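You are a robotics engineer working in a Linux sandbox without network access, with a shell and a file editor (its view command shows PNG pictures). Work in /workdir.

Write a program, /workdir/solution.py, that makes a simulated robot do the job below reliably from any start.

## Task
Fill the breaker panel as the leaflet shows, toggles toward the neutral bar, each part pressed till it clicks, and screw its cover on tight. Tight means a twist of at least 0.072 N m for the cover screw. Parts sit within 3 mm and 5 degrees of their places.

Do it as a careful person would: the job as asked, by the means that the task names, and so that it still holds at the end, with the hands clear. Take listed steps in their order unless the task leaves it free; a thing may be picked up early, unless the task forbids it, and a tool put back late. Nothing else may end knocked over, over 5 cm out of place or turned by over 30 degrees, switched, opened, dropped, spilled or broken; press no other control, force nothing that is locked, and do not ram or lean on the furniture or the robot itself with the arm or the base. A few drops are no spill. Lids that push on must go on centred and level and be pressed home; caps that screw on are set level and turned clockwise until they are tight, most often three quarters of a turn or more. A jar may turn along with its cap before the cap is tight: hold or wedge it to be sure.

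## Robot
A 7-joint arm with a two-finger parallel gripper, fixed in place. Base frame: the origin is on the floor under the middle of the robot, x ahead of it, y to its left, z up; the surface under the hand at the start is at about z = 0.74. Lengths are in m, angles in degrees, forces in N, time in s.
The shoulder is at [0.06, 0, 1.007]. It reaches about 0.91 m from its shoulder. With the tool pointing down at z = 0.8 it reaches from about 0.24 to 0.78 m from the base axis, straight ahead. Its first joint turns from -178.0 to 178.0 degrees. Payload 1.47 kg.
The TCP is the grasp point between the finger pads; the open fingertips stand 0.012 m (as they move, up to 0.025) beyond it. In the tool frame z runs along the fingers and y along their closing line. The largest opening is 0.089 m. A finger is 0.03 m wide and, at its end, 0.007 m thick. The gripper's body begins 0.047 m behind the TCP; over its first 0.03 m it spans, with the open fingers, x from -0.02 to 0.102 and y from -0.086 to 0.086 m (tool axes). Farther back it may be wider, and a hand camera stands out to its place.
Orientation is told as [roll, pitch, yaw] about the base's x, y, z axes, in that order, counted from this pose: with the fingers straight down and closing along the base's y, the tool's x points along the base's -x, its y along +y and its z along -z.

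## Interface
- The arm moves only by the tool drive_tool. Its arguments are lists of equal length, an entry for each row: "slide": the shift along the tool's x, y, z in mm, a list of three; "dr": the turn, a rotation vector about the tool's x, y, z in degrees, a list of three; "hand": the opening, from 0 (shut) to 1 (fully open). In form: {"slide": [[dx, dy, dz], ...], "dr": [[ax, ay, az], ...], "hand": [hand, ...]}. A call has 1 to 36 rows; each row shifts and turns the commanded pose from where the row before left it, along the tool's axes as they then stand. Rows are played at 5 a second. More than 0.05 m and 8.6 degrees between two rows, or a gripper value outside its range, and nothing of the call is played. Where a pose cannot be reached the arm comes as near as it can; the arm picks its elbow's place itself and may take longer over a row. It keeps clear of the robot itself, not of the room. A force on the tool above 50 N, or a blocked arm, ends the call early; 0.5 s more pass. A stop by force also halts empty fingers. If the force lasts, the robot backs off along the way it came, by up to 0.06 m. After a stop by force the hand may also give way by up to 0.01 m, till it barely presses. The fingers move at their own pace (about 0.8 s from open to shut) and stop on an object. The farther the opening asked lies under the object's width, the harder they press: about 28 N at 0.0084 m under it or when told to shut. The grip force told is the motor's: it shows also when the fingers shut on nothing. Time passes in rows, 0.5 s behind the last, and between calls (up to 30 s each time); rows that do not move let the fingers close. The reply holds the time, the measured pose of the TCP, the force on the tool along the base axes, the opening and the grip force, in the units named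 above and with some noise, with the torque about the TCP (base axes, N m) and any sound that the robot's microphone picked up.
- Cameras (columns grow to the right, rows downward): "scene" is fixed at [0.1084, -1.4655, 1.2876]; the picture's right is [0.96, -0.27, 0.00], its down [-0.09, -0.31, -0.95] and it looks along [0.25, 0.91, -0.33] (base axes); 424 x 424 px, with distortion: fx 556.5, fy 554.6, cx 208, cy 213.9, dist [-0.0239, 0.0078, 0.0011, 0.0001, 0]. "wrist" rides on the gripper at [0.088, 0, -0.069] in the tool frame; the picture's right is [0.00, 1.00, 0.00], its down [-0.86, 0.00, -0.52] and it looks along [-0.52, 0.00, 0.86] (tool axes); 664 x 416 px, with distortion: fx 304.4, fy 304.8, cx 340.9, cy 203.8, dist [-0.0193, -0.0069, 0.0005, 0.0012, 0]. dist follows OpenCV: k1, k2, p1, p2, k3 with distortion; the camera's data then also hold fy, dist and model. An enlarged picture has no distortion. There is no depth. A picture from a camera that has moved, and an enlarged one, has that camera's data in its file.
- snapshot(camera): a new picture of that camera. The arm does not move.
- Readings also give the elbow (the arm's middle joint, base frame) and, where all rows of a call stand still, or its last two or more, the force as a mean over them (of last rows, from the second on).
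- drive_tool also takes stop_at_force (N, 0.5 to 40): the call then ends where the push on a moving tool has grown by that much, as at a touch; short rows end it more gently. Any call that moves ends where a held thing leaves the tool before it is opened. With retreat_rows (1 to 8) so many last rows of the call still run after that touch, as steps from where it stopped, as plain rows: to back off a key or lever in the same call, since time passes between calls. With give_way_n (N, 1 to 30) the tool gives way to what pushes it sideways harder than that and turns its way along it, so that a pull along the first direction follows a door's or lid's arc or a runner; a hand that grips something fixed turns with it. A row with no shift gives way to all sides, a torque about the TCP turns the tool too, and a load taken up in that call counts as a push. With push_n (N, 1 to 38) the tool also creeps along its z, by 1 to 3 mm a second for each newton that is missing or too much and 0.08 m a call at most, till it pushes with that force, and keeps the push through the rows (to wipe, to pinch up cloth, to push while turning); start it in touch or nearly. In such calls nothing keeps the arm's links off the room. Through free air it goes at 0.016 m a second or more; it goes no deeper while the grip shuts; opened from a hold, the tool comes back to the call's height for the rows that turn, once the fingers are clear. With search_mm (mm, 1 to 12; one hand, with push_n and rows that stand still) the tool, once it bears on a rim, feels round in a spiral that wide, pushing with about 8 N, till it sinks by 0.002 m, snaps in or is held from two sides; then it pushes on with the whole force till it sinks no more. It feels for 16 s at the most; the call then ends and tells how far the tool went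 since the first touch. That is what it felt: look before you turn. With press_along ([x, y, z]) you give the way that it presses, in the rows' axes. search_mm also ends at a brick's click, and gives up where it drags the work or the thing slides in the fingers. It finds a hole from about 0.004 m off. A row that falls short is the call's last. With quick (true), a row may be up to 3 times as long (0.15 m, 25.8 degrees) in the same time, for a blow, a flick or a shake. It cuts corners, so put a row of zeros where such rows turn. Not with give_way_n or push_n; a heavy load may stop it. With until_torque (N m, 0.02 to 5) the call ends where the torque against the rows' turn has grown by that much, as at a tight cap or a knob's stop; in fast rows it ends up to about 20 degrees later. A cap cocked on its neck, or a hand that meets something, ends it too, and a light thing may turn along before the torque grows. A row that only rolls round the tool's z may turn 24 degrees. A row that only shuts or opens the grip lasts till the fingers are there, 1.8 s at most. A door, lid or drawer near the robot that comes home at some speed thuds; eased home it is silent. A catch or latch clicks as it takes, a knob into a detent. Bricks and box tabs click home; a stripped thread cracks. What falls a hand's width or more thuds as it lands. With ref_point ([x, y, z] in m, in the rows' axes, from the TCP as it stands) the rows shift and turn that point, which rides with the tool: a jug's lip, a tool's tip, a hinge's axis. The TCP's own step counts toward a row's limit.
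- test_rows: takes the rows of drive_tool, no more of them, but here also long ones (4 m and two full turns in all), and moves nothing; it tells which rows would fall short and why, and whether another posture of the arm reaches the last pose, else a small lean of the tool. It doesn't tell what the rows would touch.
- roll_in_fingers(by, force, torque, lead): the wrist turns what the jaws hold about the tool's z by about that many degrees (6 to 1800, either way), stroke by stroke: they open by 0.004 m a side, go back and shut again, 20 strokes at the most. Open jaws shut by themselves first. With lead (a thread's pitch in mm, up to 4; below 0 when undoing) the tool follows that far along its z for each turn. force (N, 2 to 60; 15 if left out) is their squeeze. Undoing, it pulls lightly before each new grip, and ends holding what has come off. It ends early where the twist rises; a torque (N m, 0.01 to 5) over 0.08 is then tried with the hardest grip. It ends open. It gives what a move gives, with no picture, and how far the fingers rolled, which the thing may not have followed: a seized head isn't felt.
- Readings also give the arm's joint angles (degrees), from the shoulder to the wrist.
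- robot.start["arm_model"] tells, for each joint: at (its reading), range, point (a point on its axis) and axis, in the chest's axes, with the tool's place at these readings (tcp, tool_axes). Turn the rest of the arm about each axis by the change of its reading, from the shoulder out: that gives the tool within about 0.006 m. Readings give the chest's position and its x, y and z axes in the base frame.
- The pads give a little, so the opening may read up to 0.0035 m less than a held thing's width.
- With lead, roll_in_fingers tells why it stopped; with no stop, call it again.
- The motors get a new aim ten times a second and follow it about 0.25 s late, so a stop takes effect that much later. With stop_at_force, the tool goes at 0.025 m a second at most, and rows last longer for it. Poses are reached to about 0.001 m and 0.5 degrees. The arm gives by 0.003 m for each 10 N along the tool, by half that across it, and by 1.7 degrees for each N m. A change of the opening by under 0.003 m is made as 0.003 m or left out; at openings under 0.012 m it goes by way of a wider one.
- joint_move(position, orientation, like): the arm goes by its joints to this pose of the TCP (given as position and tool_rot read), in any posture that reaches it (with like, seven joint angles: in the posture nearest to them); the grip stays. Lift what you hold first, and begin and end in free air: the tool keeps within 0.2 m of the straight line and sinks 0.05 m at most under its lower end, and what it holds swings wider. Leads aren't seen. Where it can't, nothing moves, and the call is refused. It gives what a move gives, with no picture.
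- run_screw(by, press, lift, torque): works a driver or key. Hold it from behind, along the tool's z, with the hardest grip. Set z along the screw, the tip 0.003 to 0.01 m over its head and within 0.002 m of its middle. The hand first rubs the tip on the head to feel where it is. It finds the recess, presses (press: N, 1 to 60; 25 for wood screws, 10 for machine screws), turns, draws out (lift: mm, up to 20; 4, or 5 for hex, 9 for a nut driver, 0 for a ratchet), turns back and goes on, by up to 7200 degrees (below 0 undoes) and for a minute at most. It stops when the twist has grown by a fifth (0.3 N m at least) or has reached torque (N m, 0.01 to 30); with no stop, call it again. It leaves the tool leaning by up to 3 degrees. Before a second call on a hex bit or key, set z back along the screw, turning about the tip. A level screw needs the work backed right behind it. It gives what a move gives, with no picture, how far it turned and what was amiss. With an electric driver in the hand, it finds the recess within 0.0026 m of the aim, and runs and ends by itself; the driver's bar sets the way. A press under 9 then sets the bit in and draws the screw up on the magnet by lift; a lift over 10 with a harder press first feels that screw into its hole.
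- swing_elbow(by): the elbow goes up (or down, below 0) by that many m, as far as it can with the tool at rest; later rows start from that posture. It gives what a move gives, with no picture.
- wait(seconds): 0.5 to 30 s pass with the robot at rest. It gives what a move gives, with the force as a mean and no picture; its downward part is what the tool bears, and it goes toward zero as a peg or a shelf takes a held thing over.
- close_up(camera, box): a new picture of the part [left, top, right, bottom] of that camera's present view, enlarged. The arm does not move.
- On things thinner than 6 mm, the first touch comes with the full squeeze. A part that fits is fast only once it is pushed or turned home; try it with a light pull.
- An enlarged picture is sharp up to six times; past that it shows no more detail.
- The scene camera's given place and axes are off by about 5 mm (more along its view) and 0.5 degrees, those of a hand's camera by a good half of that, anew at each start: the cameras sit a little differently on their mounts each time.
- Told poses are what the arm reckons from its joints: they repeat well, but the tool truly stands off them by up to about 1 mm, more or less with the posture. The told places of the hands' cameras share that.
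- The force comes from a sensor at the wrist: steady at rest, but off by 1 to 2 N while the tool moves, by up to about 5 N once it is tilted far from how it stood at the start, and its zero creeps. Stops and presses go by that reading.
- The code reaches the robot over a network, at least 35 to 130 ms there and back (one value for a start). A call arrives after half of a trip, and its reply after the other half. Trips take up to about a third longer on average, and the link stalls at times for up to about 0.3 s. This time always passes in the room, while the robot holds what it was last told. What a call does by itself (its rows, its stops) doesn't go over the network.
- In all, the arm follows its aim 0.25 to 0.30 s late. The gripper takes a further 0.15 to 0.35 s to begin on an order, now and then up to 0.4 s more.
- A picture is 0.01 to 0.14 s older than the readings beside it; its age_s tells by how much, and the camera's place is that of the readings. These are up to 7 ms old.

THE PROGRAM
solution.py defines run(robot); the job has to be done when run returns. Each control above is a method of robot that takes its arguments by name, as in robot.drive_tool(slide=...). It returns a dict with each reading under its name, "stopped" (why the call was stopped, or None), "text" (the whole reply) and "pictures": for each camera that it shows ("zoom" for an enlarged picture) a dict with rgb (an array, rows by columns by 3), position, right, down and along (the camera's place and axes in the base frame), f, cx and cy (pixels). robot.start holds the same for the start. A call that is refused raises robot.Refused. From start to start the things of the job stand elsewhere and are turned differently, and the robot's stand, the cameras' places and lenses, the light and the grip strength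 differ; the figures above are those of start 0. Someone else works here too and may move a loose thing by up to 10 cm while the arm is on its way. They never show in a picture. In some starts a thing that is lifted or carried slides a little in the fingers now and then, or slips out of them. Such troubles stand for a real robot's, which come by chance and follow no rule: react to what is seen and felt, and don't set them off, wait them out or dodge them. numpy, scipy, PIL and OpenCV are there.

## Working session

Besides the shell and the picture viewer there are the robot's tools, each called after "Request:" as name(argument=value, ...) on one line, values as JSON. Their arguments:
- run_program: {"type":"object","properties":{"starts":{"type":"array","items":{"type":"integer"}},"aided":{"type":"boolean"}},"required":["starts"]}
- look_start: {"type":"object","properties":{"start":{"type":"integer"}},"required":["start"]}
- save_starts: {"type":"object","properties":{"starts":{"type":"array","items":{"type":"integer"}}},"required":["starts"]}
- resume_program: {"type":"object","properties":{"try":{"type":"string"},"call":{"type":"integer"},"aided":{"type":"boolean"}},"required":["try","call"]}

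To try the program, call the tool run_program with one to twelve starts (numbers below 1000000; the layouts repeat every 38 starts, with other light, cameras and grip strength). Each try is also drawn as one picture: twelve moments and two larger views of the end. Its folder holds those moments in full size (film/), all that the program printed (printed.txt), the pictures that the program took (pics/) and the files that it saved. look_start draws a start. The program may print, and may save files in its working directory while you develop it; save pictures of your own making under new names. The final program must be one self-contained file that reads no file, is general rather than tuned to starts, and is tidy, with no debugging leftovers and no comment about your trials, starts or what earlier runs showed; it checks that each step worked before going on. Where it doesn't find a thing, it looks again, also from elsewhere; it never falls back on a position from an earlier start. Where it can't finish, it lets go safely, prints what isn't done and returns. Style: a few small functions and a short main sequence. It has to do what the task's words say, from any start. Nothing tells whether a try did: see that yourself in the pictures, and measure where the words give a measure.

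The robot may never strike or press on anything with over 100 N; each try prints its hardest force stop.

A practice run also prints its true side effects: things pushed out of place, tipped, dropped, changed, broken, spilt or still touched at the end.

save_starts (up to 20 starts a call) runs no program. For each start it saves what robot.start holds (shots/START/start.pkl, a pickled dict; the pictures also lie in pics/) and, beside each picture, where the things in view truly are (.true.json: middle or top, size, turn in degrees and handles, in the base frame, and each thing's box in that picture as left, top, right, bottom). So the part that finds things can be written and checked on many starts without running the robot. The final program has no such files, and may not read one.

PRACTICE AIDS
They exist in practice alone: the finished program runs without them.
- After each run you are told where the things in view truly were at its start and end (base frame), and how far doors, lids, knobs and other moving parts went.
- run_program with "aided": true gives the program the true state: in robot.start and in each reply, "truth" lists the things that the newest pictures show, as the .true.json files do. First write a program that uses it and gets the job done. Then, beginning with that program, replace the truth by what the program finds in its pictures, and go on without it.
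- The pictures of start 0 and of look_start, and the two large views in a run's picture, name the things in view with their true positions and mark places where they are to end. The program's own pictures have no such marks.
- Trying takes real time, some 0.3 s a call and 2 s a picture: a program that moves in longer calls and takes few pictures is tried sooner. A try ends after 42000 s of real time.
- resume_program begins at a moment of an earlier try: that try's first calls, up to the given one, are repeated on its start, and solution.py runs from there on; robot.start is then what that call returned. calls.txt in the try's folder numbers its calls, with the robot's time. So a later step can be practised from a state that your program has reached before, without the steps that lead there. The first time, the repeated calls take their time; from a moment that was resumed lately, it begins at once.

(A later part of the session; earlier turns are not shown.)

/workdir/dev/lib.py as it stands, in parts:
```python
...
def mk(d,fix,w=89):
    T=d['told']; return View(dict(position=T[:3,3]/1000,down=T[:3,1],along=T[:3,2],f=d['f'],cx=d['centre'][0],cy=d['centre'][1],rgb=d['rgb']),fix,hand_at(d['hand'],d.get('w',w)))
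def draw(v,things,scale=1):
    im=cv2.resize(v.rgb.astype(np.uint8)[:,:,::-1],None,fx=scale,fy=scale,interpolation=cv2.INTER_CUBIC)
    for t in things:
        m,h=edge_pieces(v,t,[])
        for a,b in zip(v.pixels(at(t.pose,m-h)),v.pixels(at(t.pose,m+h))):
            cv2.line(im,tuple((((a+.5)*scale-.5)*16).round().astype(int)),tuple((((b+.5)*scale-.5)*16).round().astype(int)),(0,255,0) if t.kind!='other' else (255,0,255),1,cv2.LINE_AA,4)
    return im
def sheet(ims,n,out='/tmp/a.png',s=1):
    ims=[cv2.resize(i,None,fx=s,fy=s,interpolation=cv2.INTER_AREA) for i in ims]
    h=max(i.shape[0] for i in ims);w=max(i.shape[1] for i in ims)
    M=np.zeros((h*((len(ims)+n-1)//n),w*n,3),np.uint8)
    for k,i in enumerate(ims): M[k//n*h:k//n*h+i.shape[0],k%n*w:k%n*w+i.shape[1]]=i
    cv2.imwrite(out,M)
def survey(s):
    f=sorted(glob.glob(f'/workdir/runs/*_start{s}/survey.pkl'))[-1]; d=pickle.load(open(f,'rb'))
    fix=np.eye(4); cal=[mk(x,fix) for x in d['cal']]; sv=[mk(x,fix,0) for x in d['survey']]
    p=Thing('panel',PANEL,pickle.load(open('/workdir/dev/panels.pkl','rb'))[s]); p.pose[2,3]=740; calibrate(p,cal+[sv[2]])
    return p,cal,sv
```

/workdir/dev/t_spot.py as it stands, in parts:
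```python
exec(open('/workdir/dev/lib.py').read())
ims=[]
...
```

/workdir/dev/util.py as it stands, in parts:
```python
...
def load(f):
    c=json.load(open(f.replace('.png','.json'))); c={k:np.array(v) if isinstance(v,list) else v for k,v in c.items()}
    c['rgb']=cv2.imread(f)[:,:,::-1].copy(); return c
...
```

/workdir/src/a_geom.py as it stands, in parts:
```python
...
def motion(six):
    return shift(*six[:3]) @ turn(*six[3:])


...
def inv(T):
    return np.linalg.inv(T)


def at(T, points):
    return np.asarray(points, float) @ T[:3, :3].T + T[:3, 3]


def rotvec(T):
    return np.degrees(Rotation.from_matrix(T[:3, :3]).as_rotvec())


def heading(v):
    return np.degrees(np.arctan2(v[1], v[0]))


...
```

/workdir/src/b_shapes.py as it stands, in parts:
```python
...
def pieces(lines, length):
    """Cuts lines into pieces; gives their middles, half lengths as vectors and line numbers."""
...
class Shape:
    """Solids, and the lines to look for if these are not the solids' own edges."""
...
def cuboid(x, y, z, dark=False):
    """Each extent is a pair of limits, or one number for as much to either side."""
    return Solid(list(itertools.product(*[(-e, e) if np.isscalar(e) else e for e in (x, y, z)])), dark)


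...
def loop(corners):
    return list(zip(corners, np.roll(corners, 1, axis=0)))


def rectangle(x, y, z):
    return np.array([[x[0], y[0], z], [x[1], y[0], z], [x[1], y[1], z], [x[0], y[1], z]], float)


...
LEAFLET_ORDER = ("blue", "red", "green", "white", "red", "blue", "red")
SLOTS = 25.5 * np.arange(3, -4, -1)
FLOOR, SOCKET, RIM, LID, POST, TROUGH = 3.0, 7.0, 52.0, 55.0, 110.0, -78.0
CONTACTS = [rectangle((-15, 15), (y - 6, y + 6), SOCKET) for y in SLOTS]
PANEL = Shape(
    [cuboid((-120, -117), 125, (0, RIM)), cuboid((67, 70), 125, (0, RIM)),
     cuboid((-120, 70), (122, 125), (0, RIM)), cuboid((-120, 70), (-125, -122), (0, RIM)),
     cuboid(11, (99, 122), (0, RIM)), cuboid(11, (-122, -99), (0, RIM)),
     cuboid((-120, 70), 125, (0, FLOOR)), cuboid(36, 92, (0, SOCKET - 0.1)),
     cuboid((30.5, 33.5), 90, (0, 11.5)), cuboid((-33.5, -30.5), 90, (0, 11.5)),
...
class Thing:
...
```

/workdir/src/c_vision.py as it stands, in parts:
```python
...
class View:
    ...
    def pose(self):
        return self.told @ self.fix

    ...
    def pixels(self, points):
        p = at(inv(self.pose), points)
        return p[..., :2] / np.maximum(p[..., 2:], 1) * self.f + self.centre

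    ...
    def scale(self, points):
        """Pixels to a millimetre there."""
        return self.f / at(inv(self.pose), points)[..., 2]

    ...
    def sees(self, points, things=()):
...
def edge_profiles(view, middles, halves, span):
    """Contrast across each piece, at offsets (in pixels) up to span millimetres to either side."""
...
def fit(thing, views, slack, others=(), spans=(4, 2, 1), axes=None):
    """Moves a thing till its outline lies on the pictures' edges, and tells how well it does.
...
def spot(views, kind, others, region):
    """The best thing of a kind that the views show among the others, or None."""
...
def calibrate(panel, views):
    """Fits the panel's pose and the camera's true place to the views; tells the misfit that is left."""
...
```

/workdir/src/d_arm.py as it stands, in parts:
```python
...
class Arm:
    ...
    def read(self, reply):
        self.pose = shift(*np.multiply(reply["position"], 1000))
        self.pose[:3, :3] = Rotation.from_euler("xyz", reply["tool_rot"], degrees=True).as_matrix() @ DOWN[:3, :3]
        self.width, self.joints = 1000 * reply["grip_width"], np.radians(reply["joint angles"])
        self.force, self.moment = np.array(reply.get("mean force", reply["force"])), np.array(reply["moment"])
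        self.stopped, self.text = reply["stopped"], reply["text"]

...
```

Request:
run_program(starts=[4,8,9,11,12,13,14,15,16,17,18,19])

```text
start 4: the program ran to its end; ended at 42 s after 29 calls; force stops 0; side effects: none; picture: runs/020_start4/film.png
truly, at the start (base frame, m): panel cover middle [0.448, 0.37, 0.75], turned 30.0 degrees; fifteen amp breaker middle [0.413, -0.287, 0.752], turned -85.0 degrees; twenty amp breaker middle [0.29, -0.027, 0.752], turned -16.0 degrees; thirty amp breaker middle [0.294, -0.152, 0.752], turned -11.0 degrees; blank filler middle [0.508, -0.543, 0.752], turned 108.0 degrees; twenty amp breaker middle [0.296, -0.435, 0.752], turned -75.0 degrees; fifteen amp breaker middle [0.63, -0.523, 0.752], turned -77.0 degrees; twenty amp breaker middle [0.61, -0.168, 0.752], turned 14.0 degrees; neutral bar middle [0.586, 0.107, 0.746], turned 112.0 degrees; cover screw middle [0.27, -0.262, 0.743], turned 159.0 degrees; cover screw middle [0.528, -0.189, 0.747], turned -66.0 degrees; breaker panel leaflet middle [0.78, -0.008, 0.873], turned -94.0 degrees; cross screwdriver middle [0.615, -0.336, 0.755], turned -86.0 degrees
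truly, at the end (base frame, m): panel cover middle [0.448, 0.37, 0.75], turned 30.0 degrees; fifteen amp breaker middle [0.413, -0.287, 0.752], turned -85.0 degrees; twenty amp breaker middle [0.29, -0.027, 0.752], turned -16.0 degrees; thirty amp breaker middle [0.294, -0.152, 0.752], turned -11.0 degrees; blank filler middle [0.508, -0.543, 0.752], turned 108.0 degrees; twenty amp breaker middle [0.296, -0.435, 0.752], turned -75.0 degrees; fifteen amp breaker middle [0.63, -0.523, 0.752], turned -77.0 degrees; twenty amp breaker middle [0.61, -0.168, 0.752], turned 14.0 degrees; neutral bar middle [0.586, 0.107, 0.746], turned 112.0 degrees; cover screw middle [0.27, -0.262, 0.743], turned 159.0 degrees; cross screwdriver middle [0.615, -0.336, 0.755], turned -86.0 degrees
0.6802080590834287

start 8: the program ran to its end; ended at 39 s after 28 calls; force stops 0; side effects: none; picture: runs/020_start8/film.png
truly, at the start (base frame, m): panel cover middle [0.659, 0.361, 0.75], turned -82.0 degrees; fifteen amp breaker middle [0.675, -0.058, 0.752], turned -27.0 degrees; twenty amp breaker middle [0.322, -0.317, 0.752], turned 14.0 degrees; thirty amp breaker middle [0.381, -0.473, 0.752], turned 62.0 degrees; blank filler middle [0.379, -0.16, 0.752], turned -158.0 degrees; twenty amp breaker middle [0.483, -0.324, 0.752], turned -13.0 degrees; fifteen amp breaker middle [0.332, -0.064, 0.752], turned 2.0 degrees; twenty amp breaker middle [0.356, 0.048, 0.776], turned -153.0 degrees; neutral bar middle [0.592, 0.169, 0.746], turned 154.0 degrees; cover screw middle [0.462, -0.186, 0.743], turned -84.0 degrees; cover screw middle [0.493, -0.034, 0.748], turned -26.0 degrees; cross screwdriver middle [0.672, -0.338, 0.755], turned -88.0 degrees
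truly, at the end (base frame, m): panel cover middle [0.659, 0.361, 0.75], turned -82.0 degrees; fifteen amp breaker middle [0.675, -0.058, 0.752], turned -27.0 degrees; twenty amp breaker middle [0.322, -0.317, 0.752], turned 14.0 degrees; thirty amp breaker middle [0.381, -0.473, 0.752], turned 62.0 degrees; blank filler middle [0.379, -0.16, 0.752], turned -158.0 degrees; twenty amp breaker middle [0.483, -0.324, 0.752], turned -13.0 degrees; fifteen amp breaker middle [0.332, -0.064, 0.752], turned 2.0 degrees; twenty amp breaker middle [0.356, 0.048, 0.776], turned -153.0 degrees; neutral bar middle [0.592, 0.169, 0.746], turned 154.0 degrees; cover screw middle [0.462, -0.186, 0.743], turned -84.0 degrees; cover screw middle [0.493, -0.034, 0.748], turned -26.0 degrees; cross screwdriver middle [0.672, -0.338, 0.755], turned -88.0 degrees
0.5930822574305261

start 9: the program ran to its end; ended at 41 s after 28 calls; force stops 0; side effects: none; picture: runs/020_start9/film.png
truly, at the start (base frame, m): panel cover middle [0.453, 0.23, 0.75], turned -179.0 degrees; fifteen amp breaker middle [0.624, -0.488, 0.752], turned 89.0 degrees; twenty amp breaker middle [0.347, 0.041, 0.752], turned 47.0 degrees; thirty amp breaker middle [0.401, -0.44, 0.752], turned 23.0 degrees; blank filler middle [0.493, -0.224, 0.77], turned -93.0 degrees; twenty amp breaker middle [0.334, -0.432, 0.752], turned 103.0 degrees; fifteen amp breaker middle [0.33, -0.081, 0.752], turned 108.0 degrees; twenty amp breaker middle [0.671, -0.021, 0.752], turned -144.0 degrees; neutral bar middle [0.656, 0.196, 0.746], turned -163.0 degrees; cover screw middle [0.659, -0.231, 0.744], turned -164.0 degrees; cover screw middle [0.352, -0.196, 0.743], turned -169.0 degrees
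truly, at the end (base frame, m): panel cover middle [0.453, 0.23, 0.75], turned -179.0 degrees; fifteen amp breaker middle [0.624, -0.488, 0.752], turned 89.0 degrees; twenty amp breaker middle [0.347, 0.041, 0.752], turned 47.0 degrees; thirty amp breaker middle [0.401, -0.44, 0.752], turned 23.0 degrees; blank filler middle [0.493, -0.224, 0.77], turned -93.0 degrees; twenty amp breaker middle [0.334, -0.432, 0.752], turned 103.0 degrees; fifteen amp breaker middle [0.33, -0.081, 0.752], turned 108.0 degrees; twenty amp breaker middle [0.671, -0.021, 0.752], turned -144.0 degrees; neutral bar middle [0.656, 0.196, 0.746], turned -163.0 degrees; cover screw middle [0.659, -0.231, 0.744], turned -164.0 degrees; cover screw middle [0.352, -0.196, 0.743], turned -169.0 degrees; cross screwdriver middle [0.596, -0.289, 0.755], turned -86.0 degrees
0.5284612544610666

start 11: the program ran to its end; ended at 35 s after 28 calls; force stops 0; side effects: none; picture: runs/020_start11/film.png
truly, at the start (base frame, m): panel cover middle [0.458, 0.433, 0.75], turned 109.0 degrees; fifteen amp breaker middle [0.432, -0.271, 0.752], turned 16.0 degrees; twenty amp breaker middle [0.57, -0.486, 0.752], turned 151.0 degrees; thirty amp breaker middle [0.449, -0.497, 0.752], turned 148.0 degrees; blank filler middle [0.362, -0.118, 0.752], turned 47.0 degrees; twenty amp breaker middle [0.319, -0.287, 0.752], turned 103.0 degrees; fifteen amp breaker middle [0.366, 0.129, 0.752], turned -116.0 degrees; twenty amp breaker middle [0.658, 0.005, 0.752], turned -170.0 degrees; neutral bar middle [0.632, 0.23, 0.746], turned -139.0 degrees; cover screw middle [0.297, -0.016, 0.743], turned 175.0 degrees; cover screw middle [0.594, -0.315, 0.743], turned 4.0 degrees
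truly, at the end (base frame, m): panel cover middle [0.458, 0.433, 0.75], turned 109.0 degrees; fifteen amp breaker middle [0.432, -0.271, 0.752], turned 16.0 degrees; twenty amp breaker middle [0.57, -0.486, 0.752], turned 151.0 degrees; thirty amp breaker middle [0.449, -0.497, 0.752], turned 148.0 degrees; blank filler middle [0.362, -0.118, 0.752], turned 47.0 degrees; twenty amp breaker middle [0.319, -0.287, 0.752], turned 103.0 degrees; fifteen amp breaker middle [0.366, 0.129, 0.752], turned -116.0 degrees; twenty amp breaker middle [0.658, 0.005, 0.752], turned -170.0 degrees; neutral bar middle [0.632, 0.23, 0.746], turned -139.0 degrees; cover screw middle [0.297, -0.016, 0.743], turned 175.0 degrees; cover screw middle [0.594, -0.315, 0.743], turned 4.0 degrees; cross screwdriver middle [0.674, -0.215, 0.755], turned -97.0 degrees
0.5994062868971515

start 12: the program ran to its end; ended at 39 s after 28 calls; force stops 0; side effects: none; picture: runs/020_start12/film.png
truly, at the start (base frame, m): panel cover middle [0.229, 0.689, 0.75], turned -30.0 degrees; fifteen amp breaker middle [0.354, 0.339, 0.752], turned 23.0 degrees; twenty amp breaker middle [0.643, 0.299, 0.752], turned -91.0 degrees; thirty amp breaker middle [0.831, 0.098, 0.752], turned 158.0 degrees; blank filler middle [0.52, 0.207, 0.752], turned -35.0 degrees; twenty amp breaker middle [0.717, -0.006, 0.752], turned -1.0 degrees; fifteen amp breaker middle [0.601, 0.112, 0.752], turned 109.0 degrees; twenty amp breaker middle [0.417, 0.248, 0.752], turned 29.0 degrees; neutral bar middle [0.489, 0.638, 0.746], turned -175.0 degrees; cover screw middle [0.67, 0.184, 0.743], turned 145.0 degrees
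truly, at the end (base frame, m): panel cover middle [0.229, 0.689, 0.75], turned -30.0 degrees; fifteen amp breaker middle [0.354, 0.339, 0.752], turned 23.0 degrees; twenty amp breaker middle [0.643, 0.299, 0.752], turned -91.0 degrees; thirty amp breaker middle [0.831, 0.098, 0.752], turned 158.0 degrees; blank filler middle [0.52, 0.207, 0.752], turned -35.0 degrees; twenty amp breaker middle [0.717, -0.006, 0.752], turned -1.0 degrees; fifteen amp breaker middle [0.601, 0.112, 0.752], turned 109.0 degrees; twenty amp breaker middle [0.417, 0.248, 0.752], turned 29.0 degrees; neutral bar middle [0.489, 0.638, 0.746], turned -175.0 degrees; cover screw middle [0.472, 0.36, 0.747], turned -101.0 degrees; cover screw middle [0.67, 0.184, 0.743], turned 145.0 degrees; cross screwdriver middle [0.737, 0.408, 0.755], turned -34.0 degrees
0.4917286859720981

start 13: the program ran to its end; ended at 39 s after 28 calls; force stops 0; side effects: none; picture: runs/020_start13/film.png
truly, at the start (base frame, m): panel cover middle [0.11, 0.619, 0.75], turned 117.0 degrees; fifteen amp breaker middle [0.517, 0.081, 0.752], turned -32.0 degrees; twenty amp breaker middle [0.279, 0.324, 0.752], turned 45.0 degrees; thirty amp breaker middle [0.588, -0.028, 0.752], turned 59.0 degrees; blank filler middle [0.38, 0.209, 0.752], turned -172.0 degrees; twenty amp breaker middle [0.619, 0.191, 0.752], turned -171.0 degrees; fifteen amp breaker middle [0.808, 0.06, 0.752], turned 82.0 degrees; twenty amp breaker middle [0.48, 0.192, 0.752], turned -45.0 degrees; neutral bar middle [0.399, 0.722, 0.746], turned 88.0 degrees; cover screw middle [0.628, 0.03, 0.743], turned -172.0 degrees; cover screw middle [0.601, 0.05, 0.743], turned -121.0 degrees
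truly, at the end (base frame, m): panel cover middle [0.11, 0.619, 0.75], turned 117.0 degrees; fifteen amp breaker middle [0.517, 0.081, 0.752], turned -32.0 degrees; twenty amp breaker middle [0.279, 0.324, 0.752], turned 45.0 degrees; thirty amp breaker middle [0.588, -0.028, 0.752], turned 59.0 degrees; blank filler middle [0.38, 0.209, 0.752], turned -172.0 degrees; twenty amp breaker middle [0.619, 0.191, 0.752], turned -171.0 degrees; fifteen amp breaker middle [0.808, 0.06, 0.752], turned 82.0 degrees; twenty amp breaker middle [0.48, 0.192, 0.752], turned -45.0 degrees; neutral bar middle [0.399, 0.722, 0.746], turned 88.0 degrees; cover screw middle [0.628, 0.03, 0.743], turned -172.0 degrees; cover screw middle [0.601, 0.05, 0.743], turned -121.0 degrees; cross screwdriver middle [0.678, 0.277, 0.755], turned -56.0 degrees
0.6001334990255041

start 14: the program ran to its end; ended at 41 s after 29 calls; force stops 0; side effects: none; picture: runs/020_start14/film.png
truly, at the start (base frame, m): panel cover middle [0.419, 0.232, 0.75], turned 174.0 degrees; fifteen amp breaker middle [0.287, -0.204, 0.752], turned 124.0 degrees; twenty amp breaker middle [0.29, -0.08, 0.752], turned 30.0 degrees; thirty amp breaker middle [0.397, -0.448, 0.776], turned -176.0 degrees; blank filler middle [0.423, -0.36, 0.752], turned 91.0 degrees; twenty amp breaker middle [0.277, -0.465, 0.752], turned -122.0 degrees; fifteen amp breaker middle [0.299, -0.267, 0.752], turned -97.0 degrees; twenty amp breaker middle [0.424, -0.664, 0.752], turned 111.0 degrees; neutral bar middle [0.589, 0.07, 0.746], turned 93.0 degrees; cover screw middle [0.497, -0.183, 0.749], turned 108.0 degrees; cover screw middle [0.324, -0.346, 0.743], turned -59.0 degrees; breaker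 panel leaflet middle [0.721, -0.123, 0.873], turned -90.0 degrees
truly, at the end (base frame, m): panel cover middle [0.419, 0.232, 0.75], turned 174.0 degrees; fifteen amp breaker middle [0.287, -0.204, 0.752], turned 124.0 degrees; twenty amp breaker middle [0.29, -0.08, 0.752], turned 30.0 degrees; thirty amp breaker middle [0.397, -0.448, 0.776], turned -176.0 degrees; blank filler middle [0.423, -0.36, 0.752], turned 91.0 degrees; twenty amp breaker middle [0.277, -0.465, 0.752], turned -122.0 degrees; fifteen amp breaker middle [0.299, -0.267, 0.752], turned -97.0 degrees; twenty amp breaker middle [0.424, -0.664, 0.752], turned 111.0 degrees; neutral bar middle [0.589, 0.07, 0.746], turned 93.0 degrees; cover screw middle [0.497, -0.183, 0.749], turned 108.0 degrees; cover screw middle [0.324, -0.346, 0.743], turned -59.0 degrees; cross screwdriver middle [0.574, -0.42, 0.755], turned -83.0 degrees
0.494918850034675

start 15: the program ran to its end; ended at 42 s after 28 calls; force stops 0; side effects: none; picture: runs/020_start15/film.png
truly, at the start (base frame, m): panel cover middle [0.436, 0.327, 0.75], turned -22.0 degrees; fifteen amp breaker middle [0.67, 0.052, 0.752], turned -14.0 degrees; twenty amp breaker middle [0.34, -0.42, 0.752], turned 121.0 degrees; thirty amp breaker middle [0.527, -0.334, 0.752], turned -134.0 degrees; blank filler middle [0.548, -0.21, 0.752], turned 146.0 degrees; twenty amp breaker middle [0.352, -0.148, 0.752], turned -159.0 degrees; fifteen amp breaker middle [0.442, -0.18, 0.776], turned 107.0 degrees; twenty amp breaker middle [0.471, -0.522, 0.752], turned 128.0 degrees; neutral bar middle [0.673, 0.188, 0.746], turned 92.0 degrees; cover screw middle [0.408, -0.314, 0.743], turned 122.0 degrees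; cover screw middle [0.434, -0.375, 0.743], turned 164.0 degrees; cross screwdriver middle [0.652, -0.284, 0.755], turned -98.0 degrees; breaker panel leaflet middle [0.84, -0.057, 0.873], turned -93.0 degrees
truly, at the end (base frame, m): panel cover middle [0.436, 0.327, 0.75], turned -22.0 degrees; fifteen amp breaker middle [0.67, 0.052, 0.752], turned -14.0 degrees; twenty amp breaker middle [0.34, -0.42, 0.752], turned 121.0 degrees; thirty amp breaker middle [0.527, -0.334, 0.752], turned -134.0 degrees; blank filler middle [0.548, -0.21, 0.752], turned 146.0 degrees; twenty amp breaker middle [0.352, -0.148, 0.752], turned -159.0 degrees; fifteen amp breaker middle [0.442, -0.18, 0.776], turned 107.0 degrees; twenty amp breaker middle [0.471, -0.522, 0.752], turned 128.0 degrees; cover screw middle [0.408, -0.314, 0.743], turned 122.0 degrees; cover screw middle [0.434, -0.375, 0.743], turned 164.0 degrees; cross screwdriver middle [0.652, -0.284, 0.755], turned -98.0 degrees
0.6654676908570812

start 16: the program ran to its end; ended at 36 s after 28 calls; force stops 0; side effects: none; picture: runs/020_start16/film.png
truly, at the start (base frame, m): panel cover middle [0.128, 0.582, 0.75], turned -114.0 degrees; fifteen amp breaker middle [0.567, 0.041, 0.752], turned -56.0 degrees; twenty amp breaker middle [0.72, -0.006, 0.752], turned 15.0 degrees; thirty amp breaker middle [0.613, 0.179, 0.752], turned -68.0 degrees; blank filler middle [0.576, 0.397, 0.752], turned -134.0 degrees; twenty amp breaker middle [0.622, -0.096, 0.752], turned -34.0 degrees; fifteen amp breaker middle [0.366, 0.172, 0.752], turned -135.0 degrees; twenty amp breaker middle [0.452, 0.083, 0.752], turned -70.0 degrees; neutral bar middle [0.274, 0.715, 0.746],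 turned 137.0 degrees; cover screw middle [0.526, 0.141, 0.743], turned -99.0 degrees; cover screw middle [0.655, 0.049, 0.743], turned -157.0 degrees; cross screwdriver middle [0.711, 0.238, 0.755], turned -38.0 degrees; breaker panel leaflet middle [0.565, 0.651, 0.873], turned -53.0 degrees
truly, at the end (base frame, m): panel cover middle [0.128, 0.582, 0.75], turned -114.0 degrees; fifteen amp breaker middle [0.567, 0.041, 0.752], turned -56.0 degrees; twenty amp breaker middle [0.72, -0.006, 0.752], turned 15.0 degrees; thirty amp breaker middle [0.613, 0.179, 0.752], turned -68.0 degrees; blank filler middle [0.576, 0.397, 0.752], turned -134.0 degrees; twenty amp breaker middle [0.622, -0.096, 0.752], turned -34.0 degrees; fifteen amp breaker middle [0.366, 0.172, 0.752], turned -135.0 degrees; twenty amp breaker middle [0.452, 0.083, 0.752], turned -70.0 degrees; neutral bar middle [0.274, 0.715, 0.746], turned 137.0 degrees; cover screw middle [0.526, 0.141, 0.743], turned -99.0 degrees; cover screw middle [0.655, 0.049, 0.743], turned -157.0 degrees; cross screwdriver middle [0.711, 0.238, 0.755], turned -38.0 degrees
0.6575839605699869

start 17: the program ran to its end; ended at 43 s after 29 calls; force stops 0; side effects: none; picture: runs/020_start17/film.png
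truly, at the start (base frame, m): panel cover middle [0.533, 0.283, 0.75], turned -4.0 degrees; fifteen amp breaker middle [0.349, -0.321, 0.752], turned -91.0 degrees; twenty amp breaker middle [0.341, -0.11, 0.752], turned -64.0 degrees; thirty amp breaker middle [0.481, -0.547, 0.752], turned 99.0 degrees; blank filler middle [0.352, -0.556, 0.752], turned 159.0 degrees; twenty amp breaker middle [0.695, -0.434, 0.752], turned 102.0 degrees; fifteen amp breaker middle [0.335, -0.218, 0.752], turned -162.0 degrees; twenty amp breaker middle [0.487, -0.303, 0.752], turned 2.0 degrees; neutral bar middle [0.672, -0.059, 0.746], turned 133.0 degrees; cover screw middle [0.484, -0.4, 0.743], turned -108.0 degrees; cover screw middle [0.327, -0.399, 0.744], turned -157.0 degrees
truly, at the end (base frame, m): panel cover middle [0.533, 0.283, 0.75], turned -4.0 degrees; fifteen amp breaker middle [0.349, -0.321, 0.752], turned -91.0 degrees; twenty amp breaker middle [0.341, -0.11, 0.752], turned -64.0 degrees; thirty amp breaker middle [0.481, -0.547, 0.752], turned 99.0 degrees; blank filler middle [0.352, -0.556, 0.752], turned 159.0 degrees; twenty amp breaker middle [0.695, -0.434, 0.752], turned 102.0 degrees; fifteen amp breaker middle [0.335, -0.218, 0.752], turned -162.0 degrees; twenty amp breaker middle [0.487, -0.303, 0.752], turned 2.0 degrees; neutral bar middle [0.672, -0.059, 0.746], turned 133.0 degrees; cover screw middle [0.484, -0.4, 0.743], turned -108.0 degrees; cover screw middle [0.327, -0.399, 0.744], turned -157.0 degrees; cross screwdriver middle [0.588, -0.331, 0.755], turned -73.0 degrees
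0.6392960011249372

start 18: the program ran to its end; ended at 43 s after 29 calls; force stops 0; side effects: none; picture: runs/020_start18/film.png
truly, at the start (base frame, m): panel cover middle [0.392, 0.247, 0.75], turned -101.0 degrees; fifteen amp breaker middle [0.607, -0.169, 0.752], turned -50.0 degrees; twenty amp breaker middle [0.294, -0.029, 0.752], turned 86.0 degrees; thirty amp breaker middle [0.298, -0.168, 0.752], turned 61.0 degrees; blank filler middle [0.288, -0.562, 0.752], turned 28.0 degrees; twenty amp breaker middle [0.611, -0.551, 0.752], turned -25.0 degrees; fifteen amp breaker middle [0.296, -0.439, 0.752], turned -5.0 degrees; twenty amp breaker middle [0.333, -0.299, 0.752], turned 101.0 degrees; neutral bar middle [0.594, 0.1, 0.746], turned 36.0 degrees; cover screw middle [0.339, -0.372, 0.743], turned -176.0 degrees; cover screw middle [0.395, -0.245, 0.743], turned 157.0 degrees; cross screwdriver middle [0.539, -0.351, 0.755], turned -67.0 degrees; breaker panel leaflet middle [0.781, -0.09, 0.873], turned -91.0 degrees
truly, at the end (base frame, m): panel cover middle [0.392, 0.247, 0.75], turned -101.0 degrees; fifteen amp breaker middle [0.607, -0.169, 0.752], turned -50.0 degrees; twenty amp breaker middle [0.294, -0.029, 0.752], turned 86.0 degrees; thirty amp breaker middle [0.298, -0.168, 0.752], turned 61.0 degrees; blank filler middle [0.288, -0.562, 0.752], turned 28.0 degrees; twenty amp breaker middle [0.611, -0.551, 0.752], turned -25.0 degrees; fifteen amp breaker middle [0.296, -0.439, 0.752], turned -5.0 degrees; twenty amp breaker middle [0.333, -0.299, 0.752], turned 101.0 degrees; neutral bar middle [0.594, 0.1, 0.746], turned 36.0 degrees; cover screw middle [0.339, -0.372, 0.743], turned -176.0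 degrees; cover screw middle [0.395, -0.245, 0.743], turned 157.0 degrees; cross screwdriver middle [0.539, -0.351, 0.755], turned -67.0 degrees
0.5825754378439382

start 19: the program ran to its end; ended at 34 s after 28 calls; force stops 0; side effects: none; picture: runs/020_start19/film.png
truly, at the start (base frame, m): panel cover middle [0.436, 0.362, 0.75], turned -55.0 degrees; fifteen amp breaker middle [0.295, -0.089, 0.752], turned 14.0 degrees; twenty amp breaker middle [0.339, -0.379, 0.752], turned 97.0 degrees; thirty amp breaker middle [0.614, -0.117, 0.752], turned -6.0 degrees; blank filler middle [0.324, -0.252, 0.752], turned 165.0 degrees; twenty amp breaker middle [0.502, -0.293, 0.752], turned -143.0 degrees; fifteen amp breaker middle [0.441, -0.172, 0.752], turned 69.0 degrees; twenty amp breaker middle [0.291, 0.029, 0.752], turned 142.0 degrees; neutral bar middle [0.626, 0.286, 0.746], turned 76.0 degrees; cover screw middle [0.416, -0.262, 0.744], turned -7.0 degrees; cover screw middle [0.436, -0.42, 0.744], turned -129.0 degrees
truly, at the end (base frame, m): panel cover middle [0.436, 0.362, 0.75], turned -55.0 degrees; fifteen amp breaker middle [0.295, -0.089, 0.752], turned 14.0 degrees; twenty amp breaker middle [0.339, -0.379, 0.752], turned 97.0 degrees; thirty amp breaker middle [0.614, -0.117, 0.752], turned -6.0 degrees; blank filler middle [0.324, -0.252, 0.752], turned 165.0 degrees; twenty amp breaker middle [0.502, -0.293, 0.752], turned -143.0 degrees; fifteen amp breaker middle [0.441, -0.172, 0.752], turned 69.0 degrees; twenty amp breaker middle [0.291, 0.029, 0.752], turned 142.0 degrees; neutral bar middle [0.626, 0.286, 0.746], turned 76.0 degrees; cover screw middle [0.416, -0.262, 0.744], turned -7.0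 degrees; cover screw middle [0.436, -0.42, 0.744], turned -129.0 degrees; cross screwdriver middle [0.625, -0.287, 0.755], turned -90.0 degrees
0.5406303917923833
```

```bash
cd /workdir; python3 - <<'EOF'
s=open('dev/lib.py').read()
s=s.replace("calibrate(p,cal+[sv[2]])","calibrate(p,cal+([sv[2]] if len(cal)<6 else [])); survey.leaflet=mk(d['leaflet'],fix) if 'leaflet' in d else None")
s+='''
def truth(s):
    out={}
    for c in ('scene','wrist'):
        for t in json.load(open(f'/workdir/shots/{s}/pics/000_{c}.true.json'))['things']: out[tuple(t['centre'])]=t
    return list(out.values())
'''
open('dev/lib.py','w').write(s)
EOF
cat > /tmp/t.py <<'EOF'
exec(open('/workdir/dev/lib.py').read())
np.set_printoptions(suppress=True,linewidth=200)
R=[]
for s in (4,8,9,11,12,13,14,15,16,17,18,19):
    p,cal,sv=survey(s); r=[]
    for v in cal:
        t=Thing('p',PANEL,p.pose); fit(t,[v],(5,5,8,1,1,2),spans=(3,2,1,.6)); D=inv(p.pose)@t.pose
        r.append(np.r_[at(D,[0,0,7])-[0,0,7],rotvec(D)])
    R.append(r); print(s,p.pose[:3,3].round(1),round(heading(p.pose[:3,0]),2),cal[0].fix[:3,3].round(1),rotvec(cal[0].fix).round(2))
print(np.mean(R,0).round(2)); print(np.std(R,0).round(2))
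EOF
python3 /tmp/t.py
```

```text
4 [485.2 -79.9 738.7] -0.09 [ 2.1 -1.2  2. ] [-0.21 -0.31 -0.04]
8 [535.3 -29.3 739.8] 0.11 [ 0.2 -0.   5.5] [ 0.   -0.21 -0.24]
9 [535.7 -29.9 739.1] -0.04 [-1.8  0.4 -0.2] [ 0.   -0.21 -0.03]
11 [534.8  20.  739.5] 0.01 [-1.2 -1.1 -1.6] [-0.11  0.07  0.3 ]
12 [506.5 463.2 738.9] 44.97 [1.2 0.7 2.1] [-0.24  0.21  0.57]
13 [435.3 393.  739.4] 44.88 [ 3.  -2.8  1. ] [-0.32 -0.19 -0.02]
14 [ 485.  -130.8  740.1] -0.03 [-1.9 -0.6  5.1] [-0.06  0.13 -0.22]
15 [535.  -29.7 739.6] 0.02 [-1.1 -0.3  1.9] [-0.15 -0.2   0.3 ]
16 [434.9 392.2 739.5] 45.0 [-0.8  1.5  0.5] [-0.05 -0.    0.16]
17 [534.9 -79.1 739.3] 0.06 [-0.7 -1.3  1.6] [-0.34 -0.07 -0.31]
18 [484.8 -79.5 738.7] -0.11 [ 2.8  1.8 -3.4] [-0.2  -0.08  0.32]
19 [485.1  20.3 740.3] 0.06 [ 1.8 -1.3  4.3] [ 0.03 -0.02 -0.14]
[[-0.15  0.83  3.07  1.65 -0.14 -0.09]
 [-0.04  0.96  4.04  2.32  0.24  0.09]
 [-0.02 -1.07  4.39 -2.43  0.1  -0.08]
 [-0.01  0.34  0.42 -1.17 -0.25 -0.34]
 [ 0.15  0.43  3.4   2.39  0.03  0.12]
 [-0.1  -1.02  3.12 -1.78 -0.09  0.01]]
[[0.25 0.4  1.25 0.6  0.54 0.13]
 [0.12 0.53 0.99 0.59 0.22 0.07]
 [0.12 0.46 0.88 0.3  0.16 0.05]
 [0.2  0.36 0.44 0.89 0.23 0.29]
 [0.26 0.13 0.84 0.38 0.19 0.1 ]
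 [0.17 0.21 0.86 0.28 0.32 0.12]]
```

```bash
cd /workdir; cat > /tmp/t.py <<'EOF'
exec(open('/workdir/dev/lib.py').read())
p,cal,sv=survey(12); ims=[]
for v in cal[:6]:
    t=Thing('p',PANEL,p.pose); fit(t,[v],(5,5,8,1,1,2),spans=(3,2,1,.6)); ims.append(draw(v,[t],1.3))
sheet(ims,2)
EOF
python3 /tmp/t.py
```

```text
(no output)
```

View /tmp/a.png

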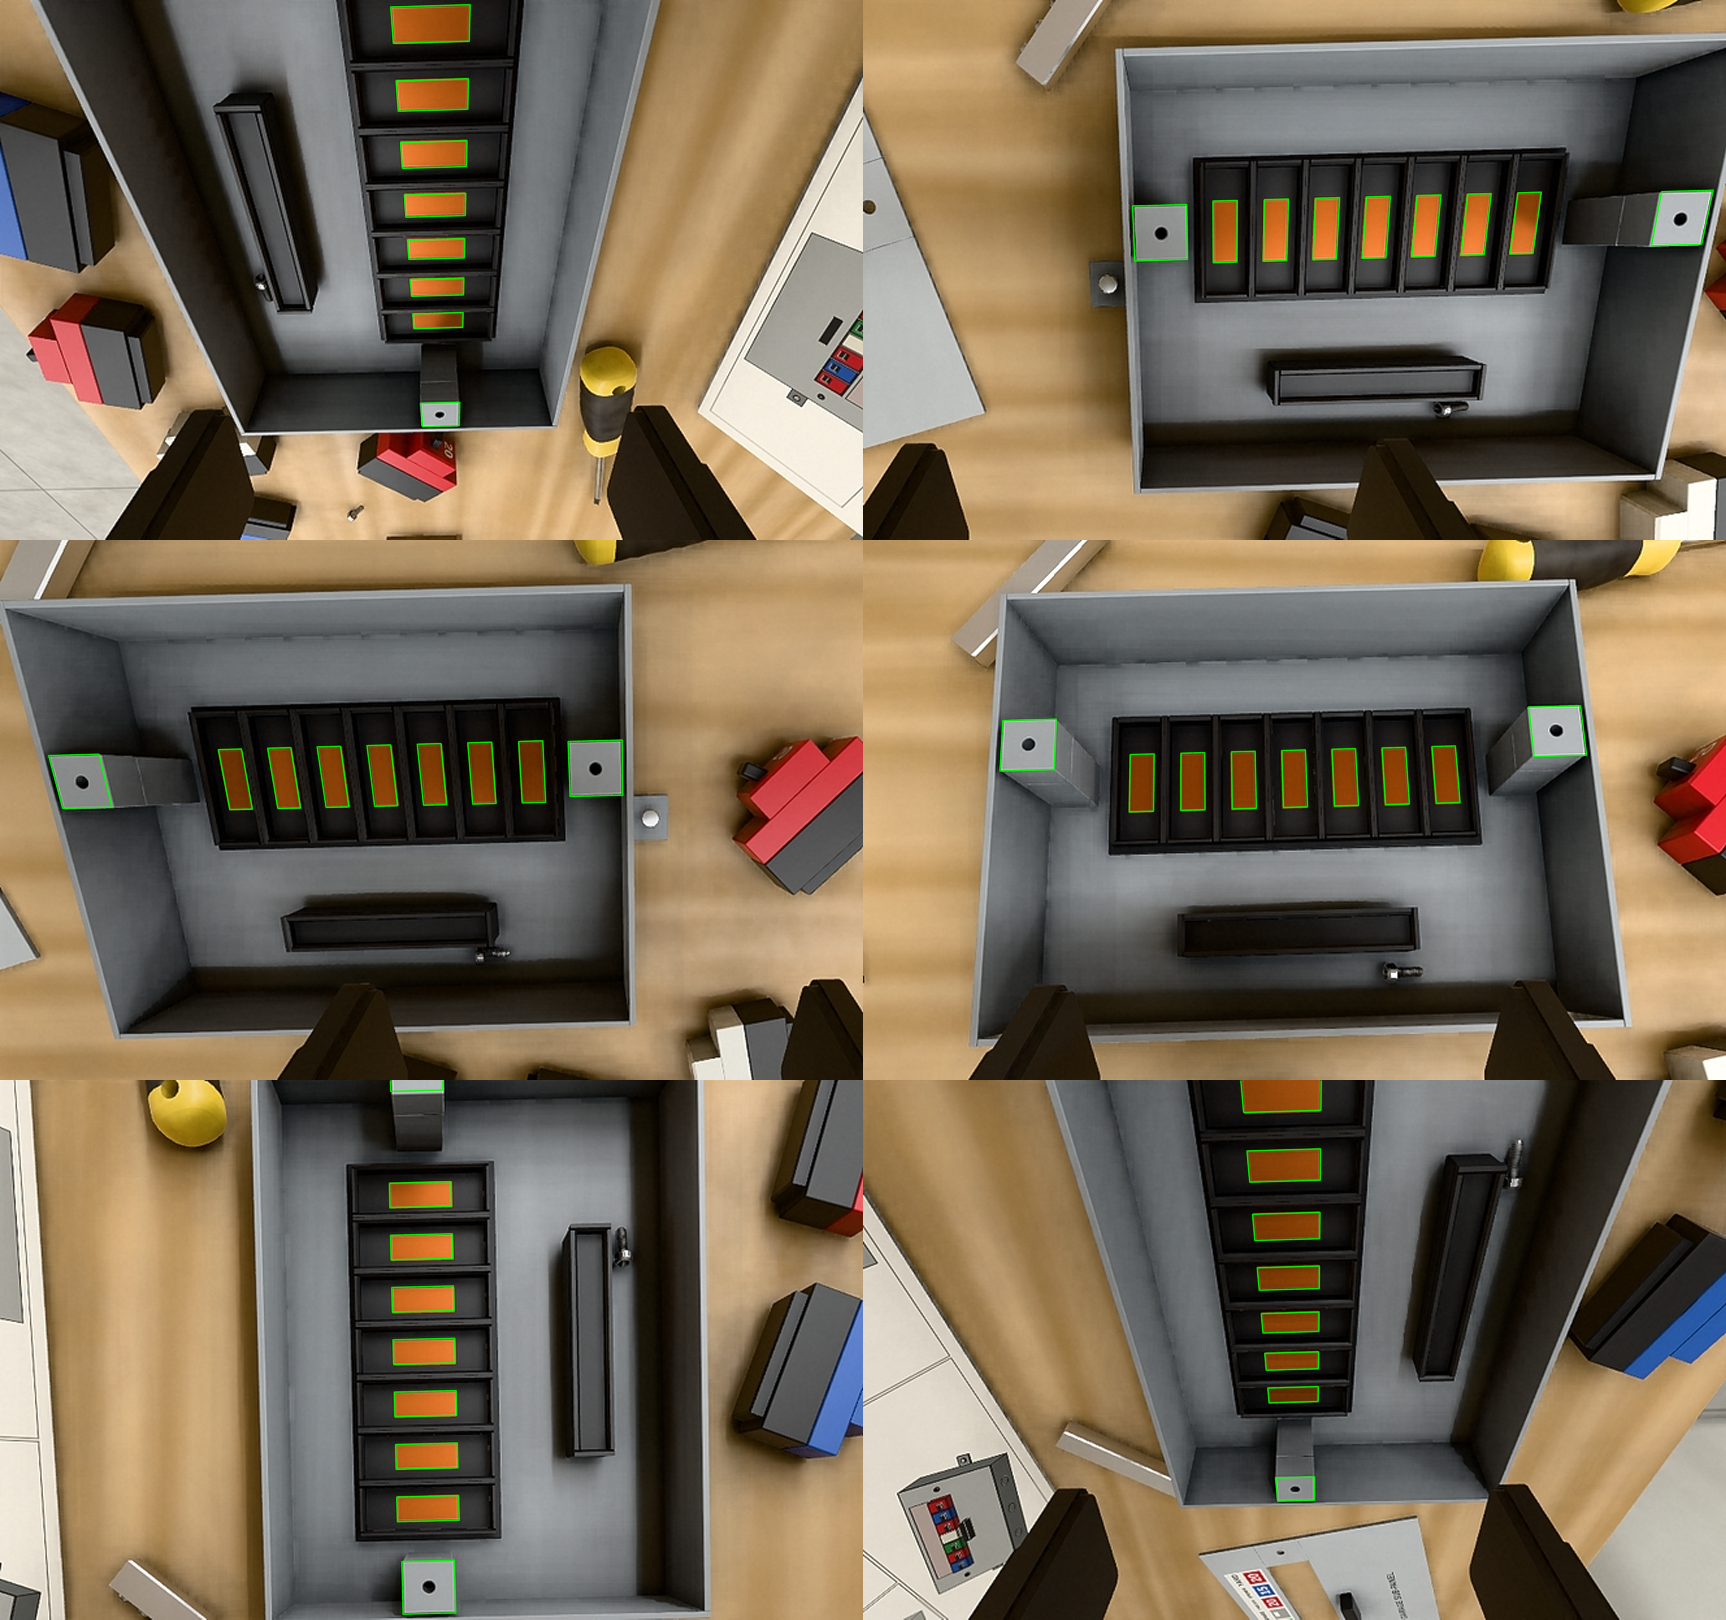

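```bash
cd /workdir; cat > /tmp/t.py <<'EOF'
exec(open('/workdir/dev/lib.py').read())
np.set_printoptions(suppress=True,linewidth=200)
def part(lines): return Shape([cuboid(1,1,(-50,-49))],lines)
def measure(v,pose,lines,pts,slack=(3,3,0,0,0,1)):
    t=Thing('x',part(lines),pose); 
    if not v.sees(at(pose,pts),[Thing('p',PANEL,pose)]).all(): return None
    q=fit(t,[v],(3,3,0,0,0,0),spans=(1.5,1,.6))
    return v.pixels(at(t.pose,np.mean(pts,0))) if q>.7 else None
for s in (4,8,9,11,12,13,14,15,16,17,18,19):
    p,cal,sv=survey(s); obs=[]
    for v in cal:
        t=Thing('p',PANEL,p.pose); fit(t,[v],(5,5,8,1,1,2),spans=(3,2,1,.6))
        for k,c in enumerate(CONTACTS+[rectangle((-11,11),(y-11,y+11),RIM) for y in (POST,-POST)]):
            m=measure(v,t.pose,loop(c),c)
            if m is not None: obs.append((v,k,m))
    first=p.pose; fix=cal[0].fix
    def res(x):
        P=first@motion([*x[:3],0,0,x[3]]); fix[:]=motion(x[4:10])
        M=np.array([[0,y*x[10],7] for y in range(3,-4,-1)]+[[x[13],x[11],x[12]],[x[13],-x[11],x[12]]])
        return np.concatenate([(v.pixels(at(P,M[k]))-m)/v.scale(P[:3,3]) for v,k,m in obs]+[.3*x[4:10]/[2,2,4,.3,.3,.3]])
    r=least_squares(res,np.r_[np.zeros(10),25.5,110,52,0]); x=r.x
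    print(s,len(obs),np.sqrt(np.mean(r.fun**2)).round(2),'contact z',(first[2,3]+x[2]+7-740).round(2),'post z',(first[2,3]+x[2]+x[12]-740).round(2),x[10:].round(2),x[4:10].round(2))
EOF
python3 /tmp/t.py
```

```text
4 49 0.37 contact z 6.91 post z 52.17 [ 25.39 109.08  52.26  -0.05] [ 2.1  -0.07  1.76  0.01 -0.24 -0.01]
8 49 0.37 contact z 7.34 post z 51.97 [ 25.42 109.2   51.63   0.14] [-0.24  0.14  6.07  0.05 -0.11 -0.13]
9 49 0.26 contact z 6.33 post z 51.39 [ 25.36 108.98  52.06  -0.13] [-1.74  0.7   0.72  0.09 -0.2  -0.04]
11 50 0.36 contact z 6.4 post z 51.4 [ 25.3  108.56  52.     0.1 ] [-1.78 -1.9   0.15 -0.17  0.16  0.36]
12 50 0.27 contact z 5.16 post z 50.58 [ 25.38 109.02  52.41   0.16] [ 1.56 -0.29  3.57 -0.35  0.15  0.57]
13 49 0.37 contact z 6.32 post z 51.67 [ 25.39 109.    52.34  -0.01] [ 3.85 -2.89  2.01 -0.28 -0.3  -0.09]
14 49 0.42 contact z 6.63 post z 52.17 [ 25.36 108.96  52.54   0.04] [-1.54 -0.8   6.56 -0.06  0.07 -0.23]
15 50 0.43 contact z 6.88 post z 51.61 [ 25.32 109.    51.73   0.1 ] [-1.46 -0.07  3.03 -0.03 -0.1   0.36]
16 50 0.44 contact z 7.18 post z 52.88 [ 25.47 109.65  52.7   -0.21] [-1.73  1.87 -0.66 -0.03  0.15  0.19]
17 49 0.4 contact z 6.74 post z 51.54 [ 25.27 108.76  51.8    0.01] [-0.87 -0.61  3.2  -0.1  -0.02 -0.32]
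18 49 0.34 contact z 6.22 post z 51.44 [ 25.31 108.72  52.22  -0.09] [ 3.07  2.41 -2.46 -0.03 -0.09  0.3 ]
19 49 0.34 contact z 7.79 post z 52.83 [ 25.35 108.94  52.04  -0.13] [ 1.67 -0.68  5.18  0.19  0.03 -0.13]
```

```bash
cd /workdir; sed -i 's/25\.5 \* np/25.4 * np/g; s/FLOOR, SOCKET, RIM, LID, POST, TROUGH = 3.0, 7.0, 52.0, 55.0, 110.0, -78.0/FLOOR, SOCKET, RIM, LID, POST, TROUGH = 4.0, 7.0, 52.0, 55.0, 109.0, -78.0/; s/(99, 122)/(98, 122)/; s/(-122, -99)/(-122, -98)/' src/b_shapes.py
cat >> dev/lib.py <<'EOF'
def dims(make,p0,cases,spans=(1.5,1,.6,.6),free=(1,1,0,0,0,1)):
    """cases: list of (view, pose, others); make(params)->(lines, occluding shape or None). Fits params and a small pose change per case."""
    p=np.array(p0,float); n=len(p); fr=np.nonzero(free)[0]; X=np.zeros((len(cases),6))
    for span in spans:
        lines,occ=make(p); lines=np.array(lines,float); mid,half,idx=pieces(lines,7); frac=np.linalg.norm(mid-lines[idx,0],axis=1)/np.linalg.norm(lines[idx,1]-lines[idx,0],axis=1); M=[]
        for k,(v,pose,others) in enumerate(cases):
            P=pose@motion(X[k]); ok=v.sees(at(P,mid),others+([Thing('x',occ,P)] if occ else []))
            if ok.sum()<6: continue
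            px,ac,off,con=edge_profiles(v,at(P,mid[ok]),half[ok]@P[:3,:3].T,span)
            lik=np.sqrt(con)*np.exp(-.5*(off/off[-1])**2)*(con>=ndimage.maximum_filter1d(con,3,axis=1)); b=lik[:,1:-1].argmax(1)+1
            lo,pk,hi=(con[np.arange(len(b)),b+j] for j in (-1,0,1)); nd=np.clip((hi-lo)/(4*pk-2*lo-2*hi+1e-9),-.5,.5)
            M.append((k,ok,px+ac*(off[b]+nd*(off[1]-off[0]))[:,None],ac,np.clip(pk/.2,0,1)/v.scale(P[:3,3])/(.3*span)))
        def res(x):
            L=np.array(make(x[:n],True)[0] if make.__code__.co_argcount>1 else make(x[:n])[0],float); m=L[idx,0]+(L[idx,1]-L[idx,0])*frac[:,None]; X[:,fr]=x[n:].reshape(len(cases),-1)
            return np.concatenate([((cases[k][0].pixels(at(cases[k][1]@motion(X[k]),m[ok]))-f)*ac).sum(1)*w for k,ok,f,ac,w in M]+[(x[:n]-p0)/3,x[n:]/2])
        x=least_squares(res,np.r_[p,X[:,fr].ravel()],loss='cauchy',max_nfev=12).x; res(x); p=x[:n]
    return p,X
EOF
cat > /tmp/t.py <<'EOF'
exec(open('/workdir/dev/lib.py').read())
np.set_printoptions(suppress=True,linewidth=200)
R=[]
for s in (9,12,15,16):
    p,cal,sv=survey(s); cases=[]; r=[]
    for v in cal:
        t=Thing('p',PANEL,p.pose); fit(t,[v],(5,5,8,1,1,2),spans=(3,2,1,.6)); cases.append((v,t.pose,[Thing('w',Shape(PANEL.solids[:6]),t.pose)])); D=inv(p.pose)@t.pose
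        r.append(np.r_[at(D,[0,0,7])-[0,0,7],rotvec(D)])
    R.append(r)
    print(s,p.pose[:3,3].round(1),cal[0].fix[:3,3].round(1))
    print(' rim',dims(lambda x:(loop(rectangle(x[:2],(-x[2],x[2]),x[3])),None),[-120,70,125,52],[(v,P,[]) for v,P,o in cases],free=[0]*6)[0].round(2))
    print(' trough top out/in',dims(lambda x:(loop(rectangle((x[0]-x[1],x[0]+x[1]),(-x[2],x[2]),x[3]))+loop(rectangle((x[0]-x[4],x[0]+x[4]),(-x[5],x[5]),x[3])),None),[-78,9.3,53,24.5,6.5,50.5],cases,spans=(1,.7,.5),free=[0]*6)[0].round(2))
    print(' socket top out/in',dims(lambda x:(loop(rectangle((-x[0],x[0]),(-x[1],x[1]),x[2]))+[l for y in SLOTS for l in loop(rectangle((-x[3],x[3]),(y-x[4],y+x[4]),x[2]))],None),[33.5,89.5,11.5,30.5,10.5],cases,spans=(.8,.6,.4),free=[0]*6)[0].round(2))
    c=spot(sv,'cover',[p],lambda x:True)
    print(' cover',dims(lambda x:(loop(rectangle(x[:2],(-x[2],x[2]),3))+loop(rectangle(x[3:5],(-x[5],x[5]),3))+[l for y in range(-3,4) for l in loop(rectangle(x[6:8],(y*x[8]-x[9],y*x[8]+x[9]),3))],None),[-120,70,125,-19.75,19.75,89.75,27.5,44.5,25.4,10.5],[(v,c.pose,[p]) for v in sv[:2]])[0].round(2))
print(np.mean(R,0).round(2))
v=cal[2]; im=[]
for v in cal[1:5]:
    w=at(p.pose,[-78,-30,22]); c=v.pixels(w); z=9/v.scale(w)
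    im.append((255*(cv2.warpAffine(v.rgb,np.array([[z,0,350-c[0]*z],[0,z,250-c[1]*z]]),(700,500),flags=cv2.INTER_CUBIC).clip(0,255)/255)**.6).astype(np.uint8)[...,::-1])
sheet(im,2,s=.8)
EOF
python3 /tmp/t.py
```

```text
9 [535.6 -29.9 739.2] [-2.  -0.   0.7]
 rim [-118.83   69.16  124.75   51.83]
 trough top out/in [-77.67   9.36  53.48  21.9    7.34  50.77]
 socket top out/in [34.32 88.85 11.45 30.79 11.26]
 cover [-119.49   69.85  124.61  -19.65   19.91   89.32   27.58   43.54   25.33   10.34]
12 [506.4 463.3 739. ] [1.3 0.6 3. ]
 rim [-119.52   69.35  124.75   51.97]
 trough top out/in [-77.87   9.45  53.22  22.73   7.38  51.16]
 socket top out/in [34.35 89.22 12.11 30.91 11.31]
 cover [-119.63   69.91  124.65  -19.73   19.76   89.31   27.66   43.55   25.36   10.35]
15 [535.1 -29.6 739.4] [-1.1  0.9  3.4]
 rim [-118.23   68.69  124.93   51.47]
 trough top out/in [-77.4    7.41  51.53  22.64   7.25  51.51]
 socket top out/in [34.07 89.84 10.49 30.44 10.99]
 cover [-119.73   70.04  124.78  -19.6    19.6    89.37   27.97   43.32   25.37   10.12]
16 [434.8 392.2 739.3] [-0.8  3.6  1.1]
 rim [-116.96   68.71  124.71   51.47]
 trough top out/in [-77.66   7.41  52.55  21.69   7.37  50.7 ]
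 socket top out/in [33.98 90.43  9.9  30.38 10.56]
 cover [-119.56   69.92  124.72  -19.54   19.86   89.27   27.78   43.28   25.4    10.17]
[[-0.19  0.75  2.92  1.66 -0.32 -0.09]
 [ 0.12  1.39  3.47  1.58  0.03  0.13]
 [ 0.07 -1.19  3.64 -1.79 -0.16 -0.06]
 [ 0.03  0.22  0.65 -0.48 -0.58 -0.15]
 [ 0.03  0.51  1.99  1.7  -0.01  0.04]
 [-0.07 -1.08  3.47 -1.82 -0.14 -0.02]]
```

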